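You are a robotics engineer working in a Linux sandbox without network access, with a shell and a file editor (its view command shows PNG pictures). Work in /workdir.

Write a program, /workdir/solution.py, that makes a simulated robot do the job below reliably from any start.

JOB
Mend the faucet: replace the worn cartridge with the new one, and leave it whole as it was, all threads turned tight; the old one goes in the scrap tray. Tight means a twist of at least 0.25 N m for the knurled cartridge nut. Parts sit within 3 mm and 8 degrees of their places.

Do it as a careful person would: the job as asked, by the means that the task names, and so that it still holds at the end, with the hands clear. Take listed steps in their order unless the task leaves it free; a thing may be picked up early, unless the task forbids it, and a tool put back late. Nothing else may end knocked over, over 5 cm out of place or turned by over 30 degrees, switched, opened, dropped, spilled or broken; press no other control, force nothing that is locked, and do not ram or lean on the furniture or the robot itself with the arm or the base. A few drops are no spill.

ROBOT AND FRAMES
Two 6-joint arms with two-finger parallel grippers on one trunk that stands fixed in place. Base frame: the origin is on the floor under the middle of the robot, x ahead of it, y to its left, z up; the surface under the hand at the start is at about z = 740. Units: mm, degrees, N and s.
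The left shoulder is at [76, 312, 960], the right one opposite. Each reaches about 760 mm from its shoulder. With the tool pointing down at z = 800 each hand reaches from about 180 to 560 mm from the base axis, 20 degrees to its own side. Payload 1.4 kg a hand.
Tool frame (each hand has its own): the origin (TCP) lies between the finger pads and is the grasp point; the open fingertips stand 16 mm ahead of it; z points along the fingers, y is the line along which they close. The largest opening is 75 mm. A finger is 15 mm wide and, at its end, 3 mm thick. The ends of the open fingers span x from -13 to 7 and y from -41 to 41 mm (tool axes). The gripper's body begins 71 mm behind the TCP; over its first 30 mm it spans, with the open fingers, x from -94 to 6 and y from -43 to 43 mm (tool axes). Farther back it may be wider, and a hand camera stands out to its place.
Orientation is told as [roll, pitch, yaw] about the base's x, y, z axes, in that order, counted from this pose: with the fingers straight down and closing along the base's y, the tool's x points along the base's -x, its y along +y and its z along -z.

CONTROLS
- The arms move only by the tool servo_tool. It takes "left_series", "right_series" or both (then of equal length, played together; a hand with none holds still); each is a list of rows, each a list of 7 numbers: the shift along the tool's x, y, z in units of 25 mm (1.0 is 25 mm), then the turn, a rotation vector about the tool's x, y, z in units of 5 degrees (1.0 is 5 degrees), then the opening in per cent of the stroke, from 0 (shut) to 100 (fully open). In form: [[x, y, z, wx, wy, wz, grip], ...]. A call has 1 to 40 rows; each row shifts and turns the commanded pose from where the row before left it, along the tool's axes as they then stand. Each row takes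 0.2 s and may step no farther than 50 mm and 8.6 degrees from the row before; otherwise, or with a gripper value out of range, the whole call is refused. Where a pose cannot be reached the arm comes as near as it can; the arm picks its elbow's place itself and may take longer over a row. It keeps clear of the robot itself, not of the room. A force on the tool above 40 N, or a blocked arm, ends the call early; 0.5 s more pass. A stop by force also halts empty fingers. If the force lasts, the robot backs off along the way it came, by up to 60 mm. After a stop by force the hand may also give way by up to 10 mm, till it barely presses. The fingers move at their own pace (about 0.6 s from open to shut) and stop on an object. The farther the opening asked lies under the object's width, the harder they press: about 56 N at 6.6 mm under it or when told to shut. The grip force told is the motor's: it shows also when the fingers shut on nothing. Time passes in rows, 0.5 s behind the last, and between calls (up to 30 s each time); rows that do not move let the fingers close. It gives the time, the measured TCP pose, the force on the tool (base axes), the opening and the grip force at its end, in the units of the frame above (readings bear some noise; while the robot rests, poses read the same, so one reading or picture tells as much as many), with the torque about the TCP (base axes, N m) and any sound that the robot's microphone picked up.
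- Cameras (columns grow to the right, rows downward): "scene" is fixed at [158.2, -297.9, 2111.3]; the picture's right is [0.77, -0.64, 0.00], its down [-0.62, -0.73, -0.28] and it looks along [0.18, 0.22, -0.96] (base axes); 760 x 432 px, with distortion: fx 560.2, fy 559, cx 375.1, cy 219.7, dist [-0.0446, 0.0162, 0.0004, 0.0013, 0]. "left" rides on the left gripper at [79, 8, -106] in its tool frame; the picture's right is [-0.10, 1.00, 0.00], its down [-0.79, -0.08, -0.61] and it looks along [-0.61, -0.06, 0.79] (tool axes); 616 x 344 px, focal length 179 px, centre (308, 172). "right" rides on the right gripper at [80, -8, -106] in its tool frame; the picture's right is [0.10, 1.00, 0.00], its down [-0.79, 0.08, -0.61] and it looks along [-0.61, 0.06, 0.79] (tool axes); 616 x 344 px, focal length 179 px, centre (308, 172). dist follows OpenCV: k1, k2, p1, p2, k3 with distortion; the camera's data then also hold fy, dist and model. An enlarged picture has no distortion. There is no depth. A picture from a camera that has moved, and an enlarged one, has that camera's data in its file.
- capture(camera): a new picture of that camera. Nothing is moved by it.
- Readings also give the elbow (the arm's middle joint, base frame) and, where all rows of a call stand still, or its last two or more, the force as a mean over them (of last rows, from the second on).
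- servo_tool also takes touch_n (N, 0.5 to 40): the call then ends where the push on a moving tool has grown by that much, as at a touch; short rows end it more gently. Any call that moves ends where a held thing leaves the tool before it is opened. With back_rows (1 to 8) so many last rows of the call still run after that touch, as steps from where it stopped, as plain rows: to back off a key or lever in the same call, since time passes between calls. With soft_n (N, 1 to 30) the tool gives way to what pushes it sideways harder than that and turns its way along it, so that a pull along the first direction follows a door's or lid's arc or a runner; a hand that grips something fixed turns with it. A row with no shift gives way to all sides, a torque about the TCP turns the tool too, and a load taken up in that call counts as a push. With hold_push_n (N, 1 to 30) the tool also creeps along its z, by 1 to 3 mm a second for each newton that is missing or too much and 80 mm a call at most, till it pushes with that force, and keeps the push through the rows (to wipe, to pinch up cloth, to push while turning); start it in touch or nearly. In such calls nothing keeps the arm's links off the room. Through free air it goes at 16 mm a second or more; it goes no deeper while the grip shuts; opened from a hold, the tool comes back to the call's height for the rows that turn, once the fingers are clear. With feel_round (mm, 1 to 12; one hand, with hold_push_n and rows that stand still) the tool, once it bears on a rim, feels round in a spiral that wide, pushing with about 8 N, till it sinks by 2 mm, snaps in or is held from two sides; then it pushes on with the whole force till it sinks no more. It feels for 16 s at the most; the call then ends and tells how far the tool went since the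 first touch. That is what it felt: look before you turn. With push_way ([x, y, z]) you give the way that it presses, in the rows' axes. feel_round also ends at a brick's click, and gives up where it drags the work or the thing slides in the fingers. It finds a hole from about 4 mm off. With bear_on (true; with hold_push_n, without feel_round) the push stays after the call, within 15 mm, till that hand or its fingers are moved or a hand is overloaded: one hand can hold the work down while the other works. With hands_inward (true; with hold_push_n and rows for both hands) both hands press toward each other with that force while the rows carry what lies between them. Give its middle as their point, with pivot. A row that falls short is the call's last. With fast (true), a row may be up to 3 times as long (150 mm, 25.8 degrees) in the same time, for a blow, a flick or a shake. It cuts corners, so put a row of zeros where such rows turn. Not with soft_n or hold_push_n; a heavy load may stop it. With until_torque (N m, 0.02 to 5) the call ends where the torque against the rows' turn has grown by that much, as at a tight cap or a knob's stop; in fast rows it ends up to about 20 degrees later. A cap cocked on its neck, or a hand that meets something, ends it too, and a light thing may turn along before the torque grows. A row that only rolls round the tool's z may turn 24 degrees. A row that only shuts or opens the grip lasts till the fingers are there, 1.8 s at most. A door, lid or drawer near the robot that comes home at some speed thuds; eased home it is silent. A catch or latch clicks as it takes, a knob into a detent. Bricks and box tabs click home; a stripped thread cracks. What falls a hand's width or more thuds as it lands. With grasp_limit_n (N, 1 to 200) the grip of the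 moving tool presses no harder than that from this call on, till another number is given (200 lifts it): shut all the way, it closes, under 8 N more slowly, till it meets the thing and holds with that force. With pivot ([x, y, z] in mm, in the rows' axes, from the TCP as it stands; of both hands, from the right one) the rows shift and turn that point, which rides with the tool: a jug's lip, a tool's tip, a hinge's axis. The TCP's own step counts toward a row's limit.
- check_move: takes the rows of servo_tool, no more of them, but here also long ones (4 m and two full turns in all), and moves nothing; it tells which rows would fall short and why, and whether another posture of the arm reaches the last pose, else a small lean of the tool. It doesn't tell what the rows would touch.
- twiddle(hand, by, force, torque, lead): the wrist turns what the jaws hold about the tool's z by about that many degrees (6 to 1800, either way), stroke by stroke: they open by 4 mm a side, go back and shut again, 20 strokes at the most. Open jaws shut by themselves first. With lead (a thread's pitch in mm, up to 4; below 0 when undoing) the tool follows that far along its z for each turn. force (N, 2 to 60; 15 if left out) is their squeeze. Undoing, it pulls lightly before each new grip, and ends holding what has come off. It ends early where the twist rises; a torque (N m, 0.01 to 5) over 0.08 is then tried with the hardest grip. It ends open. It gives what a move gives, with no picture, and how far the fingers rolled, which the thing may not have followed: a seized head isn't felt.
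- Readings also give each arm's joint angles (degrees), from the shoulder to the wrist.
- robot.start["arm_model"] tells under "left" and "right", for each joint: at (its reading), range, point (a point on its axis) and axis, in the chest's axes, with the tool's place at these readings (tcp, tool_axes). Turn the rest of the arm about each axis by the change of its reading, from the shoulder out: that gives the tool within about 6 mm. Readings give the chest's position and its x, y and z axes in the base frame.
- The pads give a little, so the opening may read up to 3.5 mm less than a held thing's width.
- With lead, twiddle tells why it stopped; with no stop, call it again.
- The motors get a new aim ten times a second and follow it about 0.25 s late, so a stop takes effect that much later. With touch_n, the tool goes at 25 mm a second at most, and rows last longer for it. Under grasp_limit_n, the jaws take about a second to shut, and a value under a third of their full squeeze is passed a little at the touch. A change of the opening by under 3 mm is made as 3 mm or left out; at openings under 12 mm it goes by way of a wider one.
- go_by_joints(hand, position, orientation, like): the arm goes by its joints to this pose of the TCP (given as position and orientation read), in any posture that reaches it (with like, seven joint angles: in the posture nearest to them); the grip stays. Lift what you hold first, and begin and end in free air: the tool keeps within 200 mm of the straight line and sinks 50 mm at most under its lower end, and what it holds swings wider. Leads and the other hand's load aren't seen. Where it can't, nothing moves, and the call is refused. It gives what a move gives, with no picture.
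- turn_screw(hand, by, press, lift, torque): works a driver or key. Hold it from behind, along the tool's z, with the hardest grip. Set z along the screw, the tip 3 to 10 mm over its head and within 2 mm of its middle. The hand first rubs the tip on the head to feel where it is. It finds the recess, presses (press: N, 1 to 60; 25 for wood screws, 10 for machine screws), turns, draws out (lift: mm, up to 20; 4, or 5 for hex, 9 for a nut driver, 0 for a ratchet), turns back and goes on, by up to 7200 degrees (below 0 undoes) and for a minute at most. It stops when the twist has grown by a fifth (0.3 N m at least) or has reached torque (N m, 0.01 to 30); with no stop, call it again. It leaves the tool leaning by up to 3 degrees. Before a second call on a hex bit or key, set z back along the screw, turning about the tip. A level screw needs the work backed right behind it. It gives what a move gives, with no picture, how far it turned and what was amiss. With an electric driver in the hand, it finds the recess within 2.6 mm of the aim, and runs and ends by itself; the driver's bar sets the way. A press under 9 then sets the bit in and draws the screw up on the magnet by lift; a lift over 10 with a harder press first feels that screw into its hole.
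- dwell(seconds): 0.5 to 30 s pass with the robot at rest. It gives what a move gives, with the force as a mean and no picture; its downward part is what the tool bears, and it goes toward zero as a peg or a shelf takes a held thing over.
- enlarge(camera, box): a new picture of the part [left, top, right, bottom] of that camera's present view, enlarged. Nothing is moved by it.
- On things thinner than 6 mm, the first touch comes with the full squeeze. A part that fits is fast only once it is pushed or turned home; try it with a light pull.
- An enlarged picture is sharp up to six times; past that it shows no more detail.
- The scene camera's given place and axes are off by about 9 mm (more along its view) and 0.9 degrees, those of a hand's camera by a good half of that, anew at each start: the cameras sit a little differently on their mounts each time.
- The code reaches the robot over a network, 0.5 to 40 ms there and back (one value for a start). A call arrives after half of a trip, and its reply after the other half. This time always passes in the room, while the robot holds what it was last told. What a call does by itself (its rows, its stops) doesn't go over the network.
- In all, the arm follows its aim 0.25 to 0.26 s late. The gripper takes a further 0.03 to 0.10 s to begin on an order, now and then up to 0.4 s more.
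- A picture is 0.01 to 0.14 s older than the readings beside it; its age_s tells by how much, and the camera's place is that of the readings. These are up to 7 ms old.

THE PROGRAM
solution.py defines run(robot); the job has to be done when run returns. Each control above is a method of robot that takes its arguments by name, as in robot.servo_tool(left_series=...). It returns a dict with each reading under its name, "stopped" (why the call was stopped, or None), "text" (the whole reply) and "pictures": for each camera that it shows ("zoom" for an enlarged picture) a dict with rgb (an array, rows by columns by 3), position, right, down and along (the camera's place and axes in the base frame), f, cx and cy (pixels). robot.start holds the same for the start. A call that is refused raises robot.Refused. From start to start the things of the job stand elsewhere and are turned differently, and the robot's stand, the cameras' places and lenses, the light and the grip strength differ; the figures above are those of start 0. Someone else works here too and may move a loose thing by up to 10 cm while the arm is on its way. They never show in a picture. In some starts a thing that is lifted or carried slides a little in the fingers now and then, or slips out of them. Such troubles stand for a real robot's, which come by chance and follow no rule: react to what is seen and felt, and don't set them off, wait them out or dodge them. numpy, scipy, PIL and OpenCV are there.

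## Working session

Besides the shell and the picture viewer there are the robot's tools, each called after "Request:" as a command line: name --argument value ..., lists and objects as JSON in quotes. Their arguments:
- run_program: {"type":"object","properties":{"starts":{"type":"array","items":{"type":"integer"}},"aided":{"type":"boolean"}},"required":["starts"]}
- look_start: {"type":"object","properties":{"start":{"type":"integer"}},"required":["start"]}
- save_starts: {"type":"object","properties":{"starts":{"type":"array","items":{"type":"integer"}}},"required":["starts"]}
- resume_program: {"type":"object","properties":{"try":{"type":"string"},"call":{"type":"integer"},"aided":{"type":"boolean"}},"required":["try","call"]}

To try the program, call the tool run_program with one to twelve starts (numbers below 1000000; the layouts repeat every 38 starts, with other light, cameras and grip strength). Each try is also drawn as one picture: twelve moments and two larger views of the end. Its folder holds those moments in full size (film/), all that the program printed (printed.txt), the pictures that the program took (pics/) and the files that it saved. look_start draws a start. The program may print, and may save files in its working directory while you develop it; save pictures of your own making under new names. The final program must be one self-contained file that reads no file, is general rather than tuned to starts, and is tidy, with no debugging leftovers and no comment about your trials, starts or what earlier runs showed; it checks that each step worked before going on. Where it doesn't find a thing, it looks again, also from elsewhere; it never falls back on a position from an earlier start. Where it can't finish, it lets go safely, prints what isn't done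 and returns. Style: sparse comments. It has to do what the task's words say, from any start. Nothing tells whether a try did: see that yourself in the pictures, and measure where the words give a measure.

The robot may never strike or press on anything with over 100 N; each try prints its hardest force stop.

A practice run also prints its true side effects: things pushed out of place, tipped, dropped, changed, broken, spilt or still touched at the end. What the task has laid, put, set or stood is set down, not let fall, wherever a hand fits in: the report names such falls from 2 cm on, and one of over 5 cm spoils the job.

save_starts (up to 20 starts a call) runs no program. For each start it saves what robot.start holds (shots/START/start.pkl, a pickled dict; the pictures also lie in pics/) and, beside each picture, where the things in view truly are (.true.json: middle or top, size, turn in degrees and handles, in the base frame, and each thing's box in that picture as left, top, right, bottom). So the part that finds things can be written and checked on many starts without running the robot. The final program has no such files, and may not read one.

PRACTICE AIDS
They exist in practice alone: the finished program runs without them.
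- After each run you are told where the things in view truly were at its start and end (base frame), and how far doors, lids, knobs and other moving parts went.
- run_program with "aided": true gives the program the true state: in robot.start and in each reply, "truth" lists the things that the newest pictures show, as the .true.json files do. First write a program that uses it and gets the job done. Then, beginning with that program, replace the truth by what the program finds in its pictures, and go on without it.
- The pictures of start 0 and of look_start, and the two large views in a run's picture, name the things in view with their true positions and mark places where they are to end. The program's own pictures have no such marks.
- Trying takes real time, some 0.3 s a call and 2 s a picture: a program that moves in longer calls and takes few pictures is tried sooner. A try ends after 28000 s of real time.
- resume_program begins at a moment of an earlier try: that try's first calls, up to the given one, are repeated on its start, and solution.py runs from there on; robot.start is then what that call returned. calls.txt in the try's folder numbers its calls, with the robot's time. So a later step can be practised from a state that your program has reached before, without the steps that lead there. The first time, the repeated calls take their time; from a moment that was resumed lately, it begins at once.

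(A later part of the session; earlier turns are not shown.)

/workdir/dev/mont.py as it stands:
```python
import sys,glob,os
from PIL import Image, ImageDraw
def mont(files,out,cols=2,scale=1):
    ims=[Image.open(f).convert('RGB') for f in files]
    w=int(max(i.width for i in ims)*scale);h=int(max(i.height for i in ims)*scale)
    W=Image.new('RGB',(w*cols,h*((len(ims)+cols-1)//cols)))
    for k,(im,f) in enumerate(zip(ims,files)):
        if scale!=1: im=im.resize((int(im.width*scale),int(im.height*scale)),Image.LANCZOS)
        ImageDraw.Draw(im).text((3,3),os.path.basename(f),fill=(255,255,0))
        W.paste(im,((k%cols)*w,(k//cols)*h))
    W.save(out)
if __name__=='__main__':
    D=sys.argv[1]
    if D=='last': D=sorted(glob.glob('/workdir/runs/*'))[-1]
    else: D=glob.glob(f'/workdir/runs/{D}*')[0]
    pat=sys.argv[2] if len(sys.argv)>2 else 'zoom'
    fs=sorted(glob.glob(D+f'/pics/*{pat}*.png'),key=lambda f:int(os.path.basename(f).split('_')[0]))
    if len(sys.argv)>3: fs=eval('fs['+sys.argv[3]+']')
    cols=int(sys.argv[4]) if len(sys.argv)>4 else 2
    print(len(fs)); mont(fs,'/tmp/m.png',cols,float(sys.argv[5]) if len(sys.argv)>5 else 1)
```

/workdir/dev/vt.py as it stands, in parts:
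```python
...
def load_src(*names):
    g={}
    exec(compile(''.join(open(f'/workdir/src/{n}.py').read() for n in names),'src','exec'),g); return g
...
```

```bash
cd /workdir; grep -v "route vias" runs/029_start5/log.txt | sed 's/ match [0-9.]* / /; s/  */ /g' | cut -c1-170 | awk -F'[][ ]+' '$2>=220' | grep -v "^\[ [0-9]* [0-9.]*\] sight l faucet" | head -230
```

```text
[ 222 456.7] close_on worn cartridge True w 22.7 tool (420.3,231.7,857.6 y-102.8 t0.6)
[ 223 459.7] pick worn cartridge True
[ 224 463.0] travel l (445.3,11.6,895.6 y-75.0 t15.0) err [ 4.34 -0.4 0.11]
[ 226 463.0] sight l scrap tray True n1 score 0.61 cnt 112 d[-6.56 -0.61 4.78 0.3 -0.5 -0.09] -> (443.9,-29.5,740.0 y-74.2 t0.0) TRUE [453.0, -28.0] foot 740.0 y14 t0
[ 226 463.0] find scrap tray
[ 227 467.6] travel l (446.5,-27.9,879.5 y-149.2 t0.0) err [ 3.8 -2.15 3.1 ]
[ 228 467.6] sight_held worn cartridge True n1 score 0.61 cnt 148 d[ 0.09 -0.2 -0.87 -0.47 -0.3 -0.22] -> (448.0,-32.5,826.2 y-44.2 t1.3) TRUE [456.0, -30.0] foot 824.0 y
[ 228 467.6] sight l scrap tray True n1 score 0.68 cnt 120 d[-0.93 3.15 -3.49 -0.37 0.36 -0.24] -> (447.7,-29.7,740.0 y-74.5 t0.0) TRUE [453.0, -28.0] foot 740.0 y14 t0
[ 235 479.4] lower (447.7,-29.7,744.0 y-44.5 t0.0)
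[ 235 479.4] ===== put the new cartridge in
[ 235 479.4] plan new cartridge left (312.1,110.8,795.5 y-15.0 t0.0) stops False
[ 236 482.9] travel l (315.0,110.0,900.0 y-90.0 t0.0) err [-0.15 -3.58 -2.23]
[ 238 482.9] sight l new cartridge True n4 score 0.62 cnt 184 d[-2.89 -0.31 0.72 -0.3 0.37 -7.73] -> (308.2,112.1,740.0 y59.3 t0.0) TRUE [315.0, 111.0] foot 740.0 y-31 t0
[ 238 482.9] find new cartridge
[ 239 482.9] sight l new cartridge True n1 score 0.64 cnt 186 d[-0.1 -0.06 -0.01 -0.03 0.18 -1.31] -> (308.4,112.4,740.0 y58.0 t0.0) TRUE [315.0, 111.0] foot 740.0 y-31 t
[ 240 487.6] travel l (308.4,112.4,900.0 y-30.0 t0.0) err [ 1.18 -3.18 2.37]
[ 241 487.6] sight l new cartridge True n1 score 0.64 cnt 205 d[-0.66 -0.67 0.94 -0.24 0.03 2.4 ] -> (307.7,112.3,740.0 y60.4 t0.0) TRUE [315.0, 111.0] foot 740.0 y-31 t0
[ 241 487.6] find_lug (307.7,112.3,740.0 y-29.6 t0.0) TRUE [315.0, 111.0] foot 740.0 y-31 t0
[ 241 487.6] plan new cartridge left (305.5,110.2,795.5 y45.4 t0.0) stops False
[ 243 493.2] travel l (305.5,110.2,875.5 y45.4 t0.0) err [ 1.31 -2.06 0.49]
[ 244 493.2] sight l new cartridge True n1 score 0.72 cnt 194 d[ 2.42 -0.02 -0.37 0.22 0.15 -1.07] -> (309.8,110.3,740.0 y-30.7 t0.0) TRUE [315.0, 111.0] foot 740.0 y-31 
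[ 247 497.1] sight l new cartridge True n1 score 0.73 cnt 191 d[ 0.5 0.09 -0.72 0.13 0.1 -0.42] -> (310.5,109.6,740.0 y-31.1 t0.0) TRUE [315.0, 111.0] foot 740.0 y-31 t0
[ 250 500.0] close_on new cartridge True w 22.7 tool (307.0,107.0,795.9 y43.8 t0.1)
[ 251 504.8] pick new cartridge True
[ 252 507.3] travel l (419.4,226.8,900.5 y76.5 t0.0) err [-0.1 -0.62 -0.87]
[ 253 507.3] sight_held new cartridge True n1 score 0.70 cnt 144 d[ 0.09 -0.56 -0.08 -0.35 -0.1 -0.09] -> (420.1,228.7,844.1 y1.5 t0.2) TRUE [423.0, 230.0] foot 844.0 y1 
[ 254 508.4] bring [ 0 0 43] -> [-2.14 0.61 41.52]
[ 255 509.4] bring [ 0. 0. 37.] -> [-0.83 0.3 35.68]
[ 256 509.4] sight_held new cartridge True n1 score 0.69 cnt 141 d[-0. -0.07 0.1 0.03 -0.01 -0.04] -> (420.2,230.2,837.8 y1.6 t0.1) TRUE [424.0, 232.0] foot 838.0 y1 t0
[ 257 511.8] bring [ 0. 0. 26.] -> [-0.23 -1.63 26.19]
[ 257 511.8] enter new cartridge [-0.23 -1.63]
[ 258 514.5] bring [-0.23 -1.63 -9. ] -> [-0.02 -2.27 0.12]
[ 260 517.0] turn 18.0 torque [0.21, 0.4, -0.65] yaw 91.1 z 858.6 w 22.7
[ 262 519.7] turn -18.0 torque [-0.02, 0.21, 0.41] yaw 75.7 z 858.1 w 22.7
[ 264 521.6] turn 7.7 torque [-0.03, 0.02, -0.03] yaw 83.7 z 857.9 w 22.7
[ 264 521.6] seat_lug (423.0,228.3,802.5 y8.6 t1.4)
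[ 268 525.5] sight l new cartridge True n1 score 0.67 cnt 136 d[ 0.02 -0.57 0.84 0.2 -0.02 3.46] -> (422.3,229.4,802.7 y4.7 t0.2) TRUE [425.0, 231.0] foot 802.0 y3 t0
[ 268 525.5] fit new cartridge at (0.0,-0.2,62.7 y3.5 t0.2) TRUE [425.0, 231.0] foot 802.0 y3 t0
[ 268 525.5] ===== put the nut on
[ 268 525.5] plan nut left (435.7,480.3,758.0 y-60.2 t0.0) stops False
[ 270 535.0] travel l (435.7,480.3,838.0 y-60.2 t0.0) err [ 0.47 -2.14 2.38]
[ 271 535.0] sight l nut True n1 score 0.72 cnt 105 d[ 1.87 -3.73 1.61 -0.02 0.18 0.12] -> (433.7,478.9,740.0 y-150.2 t0.0) TRUE [438.0, 478.0] foot 740.0 y-39 t0
[ 274 539.0] sight l nut True n1 score 0.72 cnt 106 d[-0.09 0.62 0.07 -0.02 0.05 -0.02] -> (433.8,478.4,740.0 y-150.2 t0.0) TRUE [438.0, 478.0] foot 740.0 y-39 t0
[ 277 541.9] close_on nut True w 46.7 tool (432.0,480.5,758.7 y-60.2 t0.4)
[ 278 546.6] pick nut True
[ 279 550.0] travel l (423.0,232.5,905.0 y-103.8 t0.0) err [ 0.43 -3.23 -1.36]
[ 280 550.0] sight_held nut True n1 score 0.73 cnt 84 d[ 0.03 1.72 -1.22 0.41 0.01 -0. ] -> (422.1,224.6,884.5 y166.0 t1.0) TRUE [427.0, 225.0] foot 885.0 y-83 t0
[ 281 551.4] bring [ 0 0 59] -> [-1.65 1.1 56.45]
[ 282 554.6] bring [ 0. 0. 19.5] -> [ 1.61 1.14 17.91]
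[ 283 554.6] sight_held nut True n1 score 0.75 cnt 75 d[ 0.04 0.14 -0.13 -0.6 0.05 -0.01] -> (420.1,229.0,845.8 y166.3 t0.7) TRUE [424.0, 228.0] foot 846.0 y-82 t1
[ 284 555.8] bring [ 0. 0. 19.5] -> [ 0.87 2.21 18.55]
[ 285 556.6] bring [ 0. 0. 19.5] -> [ 1.6 0.43 17.85]
[ 286 557.3] bring [ 0. 0. 19.5] -> [ 0.22 -0.05 19.05]
[ 287 559.0] bring [0. 0. 8.5] -> [ 0.56 -0.04 6.42]
[ 287 559.0] enter nut [ 0.56 -0.04]
[ 288 560.8] bring [ 0.56 -0.04 -9. ] -> [0.18 1.36 5.2 ]
[ 292 564.6] sight l nut True n1 score 0.80 cnt 91 d[ 0.26 0.11 0.06 -0.48 0.08 -0. ] -> (421.4,230.7,834.1 y166.3 t0.5) TRUE [425.0, 230.0] foot 834.0 y-82 t0
[ 292 564.6] fit nut at (-0.1,-0.0,94.1 y165.0 t0.5) TRUE [425.0, 230.0] foot 834.0 y-82 t0
[ 292 564.6] ===== tighten the nut
[ 294 567.5] travel l (421.3,233.6,911.1 y-88.7 t0.5) err [ 0.62 -1.17 -0.79]
[ 295 567.5] sight l nut True n1 score 0.79 cnt 92 d[ 0.18 0.26 -0.05 -0.22 0.28 -0.01] -> (421.3,230.4,834.0 y166.2 t0.8) TRUE [425.0, 230.0] foot 834.0 y-82 t0
[ 303 589.1] screw turned -130 rose -0.9 torque [-0.1, 0.09, 0.07] w 46.7 off [-0.36 -2.43 9.22] TRUE [425.0, 230.0] foot 833.0 y149 t0
[ 310 607.6] screw turned -129 rose -0.8 torque [-0.11, -0.13, 0.05] w 47.0 off [-2.15 -1.36 9.05] TRUE [425.0, 230.0] foot 833.0 y20 t0
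[ 317 625.8] screw turned -129 rose -0.6 torque [-0.08, -0.35, 0.08] w 47.5 off [-2.15 -1.67 9.56] TRUE [425.0, 230.0] foot 832.0 y-109 t0
[ 325 644.3] screw turned -129 rose -1.1 torque [-0.1, 0.1, 0.04] w 47.0 off [-1.53 -2.4 9.13] TRUE [425.0, 230.0] foot 832.0 y123 t0
[ 332 663.3] screw turned -129 rose -1.2 torque [-0.14, -0.31, 0.06] w 46.7 off [-2.04 -1.65 8.7 ] TRUE [425.0, 230.0] foot 831.0 y-6 t0
[ 339 681.6] screw turned -129 rose -0.8 torque [-0.14, -0.12, 0.11] w 47.2 off [-2.27 -1.6 9.23] TRUE [425.0, 230.0] foot 831.0 y-135 t0
[ 347 700.0] screw turned -130 rose -1.5 torque [0.01, 0.34, 0.07] w 47.5 off [-2.02 -2.27 9.08] TRUE [425.0, 230.0] foot 830.0 y96 t0
[ 354 718.8] screw turned -129 rose -0.7 torque [-0.12, 0.27, 0.12] w 46.7 off [-2.38 -1.87 8.67] TRUE [425.0, 230.0] foot 830.0 y-32 t0
[ 361 737.0] screw turned -130 rose -1.1 torque [-0.03, 0.01, 0.09] w 47.0 off [-2.85 -1.45 8.83] TRUE [425.0, 230.0] foot 829.0 y-163 t0
[ 369 756.3] screw turned -130 rose -0.9 torque [-0.12, 0.67, 0.11] w 47.2 off [-2.38 -1.87 8.86] TRUE [425.0, 230.0] foot 829.0 y68 t0
[ 376 775.6] STOP stopped in row 29 (left hand): the torque grew by the amount asked; the commanded pose is now the measured one
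[ 376 775.6] screw turned -126 rose -0.7 torque [-0.08, 0.44, -0.09] w 47.2 off [0. 0. 0.] TRUE [425.0, 230.0] foot 828.0 y-58 t0
[ 384 785.6] turn -1.5 torque [0.39, 0.01, 0.05] yaw -10.5 z 846.7 w 47.0
[ 385 786.5] turn -1.5 torque [0.52, 0.0, 0.07] yaw -11.6 z 846.8 w 47.0
[ 386 787.5] turn -1.5 torque [0.36, -0.01, 0.05] yaw -13.1 z 846.8 w 47.0
[ 387 788.4] turn -1.5 torque [0.5, -0.04, 0.09] yaw -14.8 z 846.8 w 47.0
[ 388 789.4] turn -1.5 torque [0.54, -0.12, 0.09] yaw -16.1 z 846.7 w 47.0
[ 389 790.3] turn -1.5 torque [0.53, -0.13, 0.06] yaw -17.6 z 846.8 w 47.0
[ 390 791.2] turn -1.5 torque [0.51, -0.17, 0.06] yaw -18.9 z 846.7 w 47.0
[ 391 792.2] turn -1.5 torque [0.32, -0.18, 0.11] yaw -20.5 z 846.7 w 47.0
[ 392 793.1] turn -1.5 torque [0.42, -0.16, 0.09] yaw -22.1 z 846.5 w 47.0
[ 393 794.0] turn -1.5 torque [0.29, -0.02, 0.09] yaw -23.6 z 847.1 w 47.0
[ 394 795.0] turn -1.5 torque [0.47, -0.15, 0.11] yaw -24.7 z 847.1 w 46.7
[ 395 795.9] turn -1.5 torque [0.4, -0.23, 0.18] yaw -26.1 z 847.2 w 46.7
[ 396 796.9] turn -1.5 torque [0.46, -0.16, 0.21] yaw -27.2 z 847.1 w 46.7
[ 397 797.8] turn -1.5 torque [0.45, -0.2, 0.3] yaw -28.3 z 847.1 w 46.7
[ 398 798.7] turn -1.5 torque [0.43, -0.16, 0.38] yaw -29.5 z 847.2 w 46.7
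[ 399 799.7] turn -1.5 torque [0.3, -0.02, 0.38] yaw -30.5 z 847.2 w 46.7
[ 407 812.0] STOP stopped in row 9 (left hand): the torque grew by the amount asked; the commanded pose is now the measured one
[ 407 812.0] screw turned -11 rose -0.3 torque [-0.01, 0.03, -0.15] w 46.7 off [0. 0. 0.] TRUE [425.0, 230.0] foot 828.0 y-88 t0
[ 415 821.6] turn -1.5 torque [-0.13, 0.0, 0.32] yaw -10.4 z 845.1 w 47.5
[ 416 822.6] turn -1.5 torque [-0.1, 0.06, 0.45] yaw -10.5 z 845.1 w 47.5
[ 417 823.5] turn -1.5 torque [0.2, 0.0, 0.55] yaw -11.3 z 845.2 w 47.5
[ 418 824.5] turn -1.5 torque [0.11, 0.03, 0.43] yaw -13.3 z 845.1 w 47.5
[ 419 825.4] turn -1.5 torque [0.05, -0.02, 0.27] yaw -16.3 z 845.0 w 47.0
[ 420 826.3] turn -1.5 torque [0.1, 0.01, 0.28] yaw -17.8 z 845.2 w 47.0
[ 421 827.3] turn -1.5 torque [0.18, 0.11, 0.34] yaw -18.7 z 845.1 w 46.7
[ 422 828.2] turn -1.5 torque [0.17, 0.09, 0.54] yaw -19.4 z 845.5 w 46.7
[ 423 829.1] turn -1.5 torque [0.04, 0.05, 0.61] yaw -19.9 z 845.5 w 46.7
[ 429 839.0] tighten TRUE [425.0, 230.0] foot 828.0 y-89 t0
[ 429 839.0] ===== put the ring on
[ 429 839.0] plan ring left (519.2,361.8,758.0 y-75.0 t0.0) stops False
[ 432 843.6] travel l (519.2,361.8,838.0 y-75.0 t0.0) err [-0.68 5.83 3.43]
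[ 433 843.6] sight l ring True n1 score 0.77 cnt 93 d[ 0.86 3.79 -0.1 0.11 -0.06 0.12] -> (519.0,361.2,740.0 y30.0 t0.0) TRUE [522.0, 362.0] foot 740.0 y28 t0
[ 436 847.5] sight l ring True n1 score 0.69 cnt 83 d[-0.77 -1.86 0.66 -0.11 -0.16 -0.05] -> (518.5,359.7,740.0 y30.0 t0.0) TRUE [522.0, 362.0] foot 740.0 y28 t0
[ 439 850.8] close_on ring True w 31.6 tool (517.9,364.4,760.0 y-75.3 t0.1)
[ 440 855.5] pick ring True
[ 441 858.3] travel l (422.6,232.3,905.0 y-103.7 t0.0) err [1.25 0.82 1.32]
[ 442 858.3] sight_held ring True n1 score 0.68 cnt 62 d[-0.27 -0.4 -0.87 0.68 -0.16 0. ] -> (423.0,229.7,887.5 y1.3 t0.5) TRUE [428.0, 231.0] foot 887.0 y2 t3
[ 443 859.4] bring [ 0 0 44] -> [ 1.45 2.43 44.58]
[ 444 861.9] bring [ 0. 0. 16.] -> [-0.52 0.04 15.33]
[ 445 861.9] sight_held ring True n1 score 0.68 cnt 58 d[-0.03 -0.02 -0.23 1.02 -0.34 -0. ] -> (421.1,230.0,858.1 y0.9 t0.8) TRUE [426.0, 232.0] foot 858.0 y1 t2
[ 446 864.1] bring [0. 0. 5.] -> [0.09 1.28 4.57]
[ 446 864.1] enter ring [0.09 1.28]
[ 447 865.6] bring [ 0.09 1.28 -9. ] -> [ 0.43 1.83 -0.92]
[ 451 869.0] sight l ring True n1 score 0.78 cnt 74 d[ 0.09 -0.17 0.05 -0.18 0.09 -0.01] -> (421.7,230.1,843.0 y1.3 t0.2) TRUE [426.0, 231.0] foot 843.0 y1 t0
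[ 451 869.0] fit ring at (0.0,-0.1,103.0 y-0.0 t0.2) TRUE [426.0, 231.0] foot 843.0 y1 t0
[ 451 869.0] ===== put the dome on
[ 451 869.0] plan dome left (518.9,117.2,759.0 y75.1 t0.0) stops False
[ 454 881.3] travel l (518.9,117.2,839.0 y75.1 t0.0) err [ 3. -0.48 3.51]
[ 455 881.3] sight l dome True n1 score 0.71 cnt 167 d[ 0.37 -0.69 2.27 0.01 0.01 0.02] -> (519.3,120.7,740.0 y-179.9 t0.0) TRUE [522.0, 124.0] foot 740.0 y-180 t0
[ 458 885.3] sight l dome True n1 score 0.75 cnt 167 d[-0.05 0.57 0.48 -0.01 -0.06 -0.01] -> (519.5,120.2,740.0 y-179.9 t0.0) TRUE [522.0, 124.0] foot 740.0 y-180 t0
[ 461 888.7] close_on dome True w 52.7 tool (520.2,118.9,760.2 y75.0 t0.1)
[ 462 893.4] pick dome True
[ 464 903.9] travel l (422.4,233.1,906.0 y-103.7 t0.0) err [ 1.55 -1.22 0.86]
[ 465 903.9] sight_held dome True n1 score 0.75 cnt 142 d[-0.26 -0.69 1.61 1.08 -0.34 -0. ] -> (423.0,228.2,889.5 y1.1 t0.9) TRUE [428.0, 229.0] foot 889.0 y4 t1
[ 466 905.2] bring [ 0 0 61] -> [ 1.44 2.21 60.6 ]
[ 467 908.5] bring [ 0. 0. 19.7] -> [-0.2 -0.45 18.22]
[ 468 908.5] sight_held dome True n1 score 0.71 cnt 129 d[ 0.06 0.07 -0.16 0.5 -0.26 -0.01] -> (421.5,229.9,844.1 y1.2 t0.4) TRUE [426.0, 230.0] foot 845.0 y4 t0
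[ 469 910.8] bring [0. 0. 8.7] -> [ 2.23 1.71 16.25]
[ 470 912.1] bring [ 0. 0. 19.7] -> [ 0.22 -0.94 19.54]
[ 471 912.9] bring [ 0. 0. 19.7] -> [ 0.97 2.53 19.83]
[ 472 913.6] bring [ 0. 0. 19.7] -> [ 1.02 0.33 19.33]
[ 473 914.4] bring [ 0. 0. 19.7] -> [-0.23 0.78 19.52]
[ 474 915.1] bring [ 0. 0. 19.7] -> [-0.03 0.58 19.42]
[ 475 916.9] bring [0. 0. 8.7] -> [ 1.67 0.01 16.03]
[ 476 918.2] bring [-0.2 0. 19.7] -> [ 1.52 -0.94 20.31]
[ 477 918.9] bring [-0.2 0. 19.7] -> [ 1.61 0.36 20.2 ]
[ 478 919.7] bring [-0.2 0. 19.7] -> [-0.82 0.6 19.79]
[ 479 920.4] bring [-0.2 0. 19.7] -> [-0.54 0.16 19.8 ]
[ 480 922.1] bring [-0.2 0. 8.7] -> [-1.05 -0.25 8.12]
[ 480 922.1] enter dome [-1.05 -0.25]
[ 481 923.9] bring [-1.05 -0.25 -9. ] -> [ 0.08 -0.29 0.23]
[ 485 929.2] TEXT heard: snap
[ 485 929.2] snap lag [ 0.88 1.09 30.68]
[ 489 933.5] sight l dome True n1 score 0.74 cnt 157 d[-0.05 0.05 -0.13 0.4 -0.3 0. ] -> (421.2,230.5,825.9 y1.4 t0.5) TRUE [425.0, 230.0] foot 826.0 y4 t0
[ 489 933.5] fit dome at (-0.0,0.0,85.9 y-0.0 t0.5) TRUE [425.0, 230.0] foot 826.0 y4 t0
[ 489 933.5] ===== put the lever on
[ 489 933.5] plan lever left (319.1,357.0,758.0 y89.8 t0.0) stops False
[ 492 946.0] travel l (319.1,357.0,838.0 y89.8 t0.0) err [-0.27 -1.53 1.49]
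[ 493 946.0] sight l lever True n1 score 0.69 cnt 138 d[-2.28 1.37 -0.43 0.11 0.09 -0.78] -> (317.5,360.9,740.0 y-1.0 t0.0) TRUE [321.0, 396.0] foot 740.0 y-2 t0
[ 496 950.1] sight l lever True n1 score 0.72 cnt 126 d[-0.02 -0.9 -0.28 -0.04 0.08 -0.26] -> (317.9,360.3,740.0 y-1.2 t0.0) TRUE [321.0, 396.0] foot 740.0 y-2 t0
[ 499 952.9] close_on lever True w 29.7 tool (318.4,357.7,757.7 y88.9 t0.3)
[ 500 957.7] pick lever True
[ 501 960.5] travel l (421.3,227.5,905.0 y91.4 t0.0) err [ 1.24 0.38 -0.71]
[ 502 960.5] sight_held lever True n1 score 0.67 cnt 85 d[0.05 1.73 0.78 0.44 0.08 0.4 ] -> (422.5,232.6,887.1 y1.7 t0.4) TRUE [425.0, 270.0] foot 887.0 y1 t0
[ 503 962.2] bring [ 0. 0. 26.5] -> [ 0.24 0.93 26.85]
[ 504 963.2] bring [ 0. 0. 20.5] -> [-0.04 0.48 19.04]
[ 505 963.2] sight_held lever True n1 score 0.65 cnt 81 d[ 0.04 0.39 -0.99 1.27 0.03 0.11] -> (422.2,231.2,878.5 y1.3 t1.4) TRUE [426.0, 267.0] foot 878.0 y0 t1
[ 506 964.7] bring [ 0. 0. 20.5] -> [ 0.64 1.01 18.6 ]
[ 507 965.4] bring [ 0. 0. 20.5] -> [-0.45 2.48 20.05]
[ 508 966.2] bring [ 0. 0. 20.5] -> [-0.51 0.32 19.62]
[ 509 966.9] bring [ 0. 0. 20.5] -> [-0.4 -0.08 20.81]
[ 510 968.7] bring [0. 0. 9.5] -> [ 1.48 1.21 17.41]
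[ 511 970.0] bring [ 0. 0. 20.5] -> [-0.44 -0.07 19.81]
[ 512 970.7] bring [ 0. 0. 20.5] -> [-0.32 -0.11 19.89]
[ 513 971.5] bring [ 0. 0. 20.5] -> [-0.43 0.15 20.2 ]
[ 514 972.2] bring [ 0. 0. 20.5] -> [-0.33 0.15 20.3 ]
[ 515 973.1] bring [ 0. 0. 20.5] -> [ 1.25 -0.32 21.68]
[ 516 974.8] bring [0. 0. 9.5] -> [ 0.07 0.48 17.05]
[ 517 976.1] bring [ 0. -0.4 20.5] -> [ 0.21 -0.04 21.41]
[ 518 976.9] bring [ 0. -0.4 20.5] -> [ 0.54 -0.71 20.81]
[ 519 977.6] bring [ 0. -0.4 20.5] -> [ 0.88 0.72 20.6 ]
[ 520 978.3] bring [ 0. -0.4 20.5] -> [-0.52 -0.94 19.86]
[ 521 979.1] bring [ 0. -0.4 20.5] -> [ 0.08 1.35 19.47]
[ 522 980.8] bring [ 0. -0.4 9.5] -> [ 0.23 -0.7 11.73]
[ 522 980.8] enter lever [ 0.23 -0.7 ]
[ 523 982.5] bring [ 0.23 -0.7 -9. ] -> [ 0.56 -0.74 1.14]
[ 527 986.4] sight l lever True n1 score 0.69 cnt 131 d[ 0.06 -0.02 0.87 -0.36 0.12 -0.05] -> (423.0,230.4,861.2 y1.0 t0.4) TRUE [426.0, 266.0] foot 860.0 y-1 t1
[ 527 986.4] fit lever at (0.0,0.0,121.2 y-0.0 t0.4) TRUE [426.0, 266.0] foot 860.0 y-1 t1
[ 528 992.8] travel l (265.0,440.0,1015.0 y0.0 t0.0) err [-0.94 -1.66 0.33]
[ 529 993.5] travel r (265.0,-440.0,1015.0 y0.0 t0.0) err [-2.6 -0.5 2.2]
[ 529 993.5] play [[-0.49 -0.89 -0.26 -0.07 -0.27 -0.52]
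```

```bash
cd /workdir; for d in runs/02[5-9]*; do echo $d $(stat -c %y $d/solution.py | cut -c12-19) $(stat -c %y $d/film.png | cut -c12-19) $(tail -1 $d/calls.txt | cut -c1-60); done; head -30 runs/029_start5/calls.txt | cut -c1-150; grep -v "route vias" runs/029_start5/log.txt | sed 's/ match [0-9.]* / /; s/  */ /g' | cut -c1-170 | awk -F'[][ ]+' '$2<130' | head -60
```

```text
runs/025_start5 11:42:12 00:00:00 599 791.6 s servo_tool
runs/026_start0 11:48:20 00:00:00 141 136.6 s dwell
runs/026_start6 11:48:20 00:00:00 141 135.8 s dwell
runs/027_start0 11:53:28 00:00:00 14 11.2 s enlarge
runs/027_start1 11:53:46 00:00:00 14 10.8 s enlarge
runs/027_start2 11:53:46 00:00:00 14 10.6 s enlarge
runs/027_start3 11:53:46 00:00:00 14 11.2 s enlarge
runs/027_start4 11:53:46 00:00:00 14 11.7 s enlarge
runs/027_start5 11:53:28 00:00:00 14 10.9 s enlarge
runs/027_start6 11:53:28 00:00:00 14 10.7 s enlarge
runs/027_start7 11:53:28 00:00:00 14 11.1 s enlarge
runs/028_start5 12:13:38 00:00:00 54 92.6 s servo_tool
runs/029_start5 12:15:27 00:00:00 529 993.5 s servo_tool
1 1.3 s go_by_joints
2 2.2 s servo_tool
3 2.3 s enlarge
4 3.6 s go_by_joints
5 4.5 s servo_tool
6 4.5 s enlarge
7 5.5 s servo_tool
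8 6.3 s servo_tool
9 6.3 s enlarge
10 11.4 s servo_tool
11 11.4 s enlarge
12 16.4 s servo_tool
13 17.2 s servo_tool
14 17.2 s enlarge
15 22.3 s servo_tool
16 22.3 s enlarge
17 25.3 s servo_tool
18 25.3 s enlarge
19 28.4 s servo_tool
20 28.4 s enlarge
21 32.4 s servo_tool
22 32.5 s enlarge
23 37.9 s servo_tool
24 42.2 s servo_tool
25 42.3 s enlarge
26 44.5 s servo_tool
27 44.5 s enlarge
28 47.5 s servo_tool
29 50.0 s servo_tool
30 50.1 s enlarge
[ 0 0.0] ===== find the faucet, the new cartridge and the tray
[ 3 2.2] find_camera left n1 score 0.76 cnt 148 d[ 1.74 5.28 5.77 0.24 -0.15 -0.48]
[ 6 4.5] find_camera right n1 score 0.81 cnt 148 d[-2.66 0.84 -1.37 -0.02 -0.06 -0.08]
[ 7 5.5] travel l (265.0,440.0,1015.0 y0.0 t0.0) err [-0.1 0. -0.5]
[ 8 6.3] travel r (265.0,-440.0,1015.0 y0.0 t0.0) err [-0.3 0. 0. ]
[ 10 11.4] travel l (407.5,225.0,945.0 y-90.0 t0.0) err [ 1.2 -1.3 -0.9]
[ 12 16.4] travel l (265.0,440.0,1015.0 y0.0 t0.0) err [-1.2 1.4 0.4]
[ 13 17.2] travel r (265.0,-440.0,1015.0 y0.0 t0.0) err [-0.6 -0.1 -0.5]
[ 15 22.3] travel l (407.5,225.0,945.0 y-90.0 t0.0) err [-0.1 0.1 0.6]
[ 17 25.3] travel l (496.2,273.8,940.6 y-45.0 t15.0) err [ 0.39 -1.19 0.83]
[ 19 28.4] travel l (486.4,450.0,940.6 y0.0 t15.0) err [-0.05 0.4 0.43]
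[ 21 32.4] travel l (490.9,66.8,940.6 y-30.0 t15.0) err [0.54 0.08 0.63]
[ 23 37.9] travel l (265.0,440.0,1015.0 y0.0 t0.0) err [-0.9 1.3 1.7]
[ 24 42.2] travel r (487.5,-158.7,940.6 y15.0 t15.0) err [-1.3 -0.99 0.63]
[ 26 44.5] travel r (487.5,-341.3,940.6 y-15.0 t15.0) err [-2.1 -0.61 -0.77]
[ 28 47.5] travel r (265.0,-440.0,1015.0 y0.0 t0.0) err [ 0. -0.2 1.3]
[ 29 50.0] travel l (340.0,250.0,945.0 y0.0 t0.0) err [-2.7 -0.1 -0.6]
[ 31 51.6] travel l (407.5,230.0,945.0 y15.0 t0.0) err [-1. 1. -2.1]
[ 32 51.6] sight l faucet True n4 score 0.52 cnt 333 d[17.85 1.29 -0.99 -0.05 0.12 2.23] -> (422.3,229.1,740.0 y1.6 t0.0) 
[ 32 51.6] find faucet
[ 32 51.6] survey shift [14.78 4.08 0. ] tray (454.0,-20.9,740.0 y-76.0 t0.0) new (315.0,110.0,740.0 y90.0 t0.0)
[ 32 51.6] ===== take the lever off
[ 32 51.6] plan lever left (422.3,227.0,878.6 y91.6 t3.0) stops False
[ 34 63.4] travel l (422.3,227.0,905.1 y91.6 t3.0) err [-0.72 0.4 -1.81]
[ 35 63.4] sight l faucet True n1 score 0.63 cnt 415 d[ 0.81 -0.71 -0.19 -0.25 0.21 0.33] -> (422.4,229.1,740.0 y1.6 t0.0) 
[ 35 63.4] sight l lever True n1 score 0.73 cnt 138 d[-0.1 -0.21 0.61 0.44 0.39 0.2 ] -> (422.4,229.1,861.0 y1.8 t2.6) TRUE [425.0, 266.0] foot 858.0 y0 t3
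[ 38 66.8] sight l faucet True n1 score 0.63 cnt 410 d[ 0.03 0.26 -0.44 0.01 -0.08 -0.19] -> (422.2,229.2,740.0 y1.5 t0.0) 
[ 38 66.8] sight l lever True n1 score 0.74 cnt 131 d[-0.03 -0.17 0.51 0.26 -0.18 0.05] -> (422.1,229.1,861.4 y1.8 t2.3) TRUE [425.0, 266.0] foot 858.0 y0 t3
[ 41 70.3] close_on lever True w 29.4 tool (421.7,226.0,878.3 y91.8 t2.5)
[ 42 72.2] pick lever True
[ 43 75.1] travel l (320.0,357.0,838.0 y90.0 t0.0) err [ 0.45 -1.39 0.38]
[ 44 75.1] sight_held lever True n1 score 0.73 cnt 92 d[ 0.07 -0.21 0.66 0.51 0.06 -0.12] -> (320.6,358.3,821.0 y-0.4 t0.3) TRUE [324.0, 393.0] foot 822.0 y-2 t1
[ 52 86.5] lower (320.0,360.0,740.0 y0.0 t0.0)
[ 52 86.5] ===== take the dome off
[ 52 86.5] plan dome left (422.9,232.1,845.0 y-103.5 t0.0) stops False
[ 55 98.8] travel l (422.9,232.1,906.0 y-103.5 t0.0) err [ 0.21 -0.17 1.25]
[ 56 98.8] sight l faucet True n1 score 0.65 cnt 482 d[-1.75 -1.76 0.09 -0.27 -0.22 0.01] -> (420.9,229.3,740.0 y1.5 t0.0) 
[ 56 98.8] sight l dome True n1 score 0.72 cnt 157 d[-0.04 0.08 -0.44 0.43 -0.21 -0. ] -> (420.8,229.4,825.6 y1.5 t0.5) TRUE [425.0, 230.0] foot 826.0 y0 t0
[ 59 102.6] sight l faucet True n1 score 0.64 cnt 434 d[ 0.37 1.52 -0.16 -0.11 -0.08 0.32] -> (420.7,230.0,740.0 y1.5 t0.0) 
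[ 59 102.6] sight l dome True n1 score 0.64 cnt 125 d[ 0.04 0.08 -0.17 0.15 -0.13 0. ] -> (420.7,230.0,825.5 y1.5 t0.7) TRUE [425.0, 230.0] foot 826.0 y0 t0
[ 62 106.4] close_on dome True w 52.9 tool (421.1,232.8,843.4 y-103.7 t0.5)
[ 63 110.2] TEXT heard: pop
[ 63 110.2] pick dome True
[ 65 120.8] travel l (519.2,117.1,839.0 y75.0 t0.0) err [ 2.94 -1.98 2.13]
[ 66 120.8] sight_held dome True n1 score 0.78 cnt 150 d[-0.19 -0.41 1.75 1.16 -0.3 0. ] -> (523.4,118.3,823.9 y179.8 t1.7) TRUE [525.0, 121.0] foot 820.0 y-180 t2
[ 73 131.2] lower (520.0,120.0,740.0 y180.0 t0.0)
[ 73 131.2] ===== take the ring off
[ 73 131.2] plan ring left (421.4,232.9,861.0 y-103.5 t0.0) stops False
[ 76 143.4] travel l (421.4,232.9,905.0 y-103.5 t0.0) err [ 0.5 -0.59 1.04]
[ 77 143.4] sight l faucet True n1 score 0.67 cnt 417 d[ 0.31 -1.91 0.22 -0.17 -0.12 -0.15] -> (420.5,229.9,740.0 y1.5 t0.0) 
[ 77 143.4] sight l ring True n1 score 0.77 cnt 73 d[-0.01 -0.13 0.06 -0.68 0.24 -0. ] -> (420.5,229.8,843.0 y1.5 t0.7) TRUE [425.0, 230.0] foot 843.0 y0 t0
[ 80 146.7] sight l faucet True n1 score 0.70 cnt 415 d[-0.25 1.17 -0.69 0.01 0.05 0.12] -> (420.4,230.3,740.0 y1.5 t0.0) 
[ 80 146.7] sight l ring True n1 score 0.74 cnt 70 d[-0.01 -0.16 -0.24 0.03 -0.06 -0.01] -> (420.4,230.2,842.8 y1.5 t0.7) TRUE [425.0, 230.0] foot 843.0 y0 t0
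[ 83 150.2] close_on ring True w 31.6 tool (420.8,233.1,861.6 y-103.5 t0.5)
[ 84 153.2] pick ring True
[ 85 156.0] travel l (519.2,362.9,838.0 y-75.0 t0.0) err [ 3.05 -1.15 0.79]
[ 86 156.0] sight_held ring True n1 score 0.70 cnt 64 d[-0.28 -0.38 -1.52 -0.91 0.3 0. ] -> (523.2,358.4,819.3 y29.8 t1.2) TRUE [526.0, 360.0] foot 819.0 y28 t0
[ 94 167.5] lower (520.0,360.0,740.0 y30.0 t0.0)
[ 94 167.5] ===== undo the nut
[ 96 171.4] travel l (420.3,233.3,905.0 y-88.5 t0.0) err [ 1.45 -1.13 2.77]
```

```bash
cd /workdir; cat > /tmp/t.py <<'E'
import sys; sys.path.insert(0,'/workdir/dev')
from vt import *
g=load_src('a_geom','b_vision','c_parts','d_chain','e_arm','f_bench')
print(sorted(os.listdir('/workdir/runs/029_start5/pics'))[:24])
E
python3 /tmp/t.py; python3 dev/mont.py 029 zoom 2:14 3 0.8
```

```text
['000_left.json', '000_left.png', '000_right.json', '000_right.png', '000_scene.json', '000_scene.png', '003_zoom.json', '003_zoom.png', '006_zoom.json', '006_zoom.png', '010_zoom.json', '010_zoom.png', '013_zoom.json', '013_zoom.png', '017_zoom.json', '017_zoom.png', '020_zoom.json', '020_zoom.png', '022_zoom.json', '022_zoom.png', '025_zoom.json', '025_zoom.png', '027_zoom.json', '027_zoom.png']
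12
```

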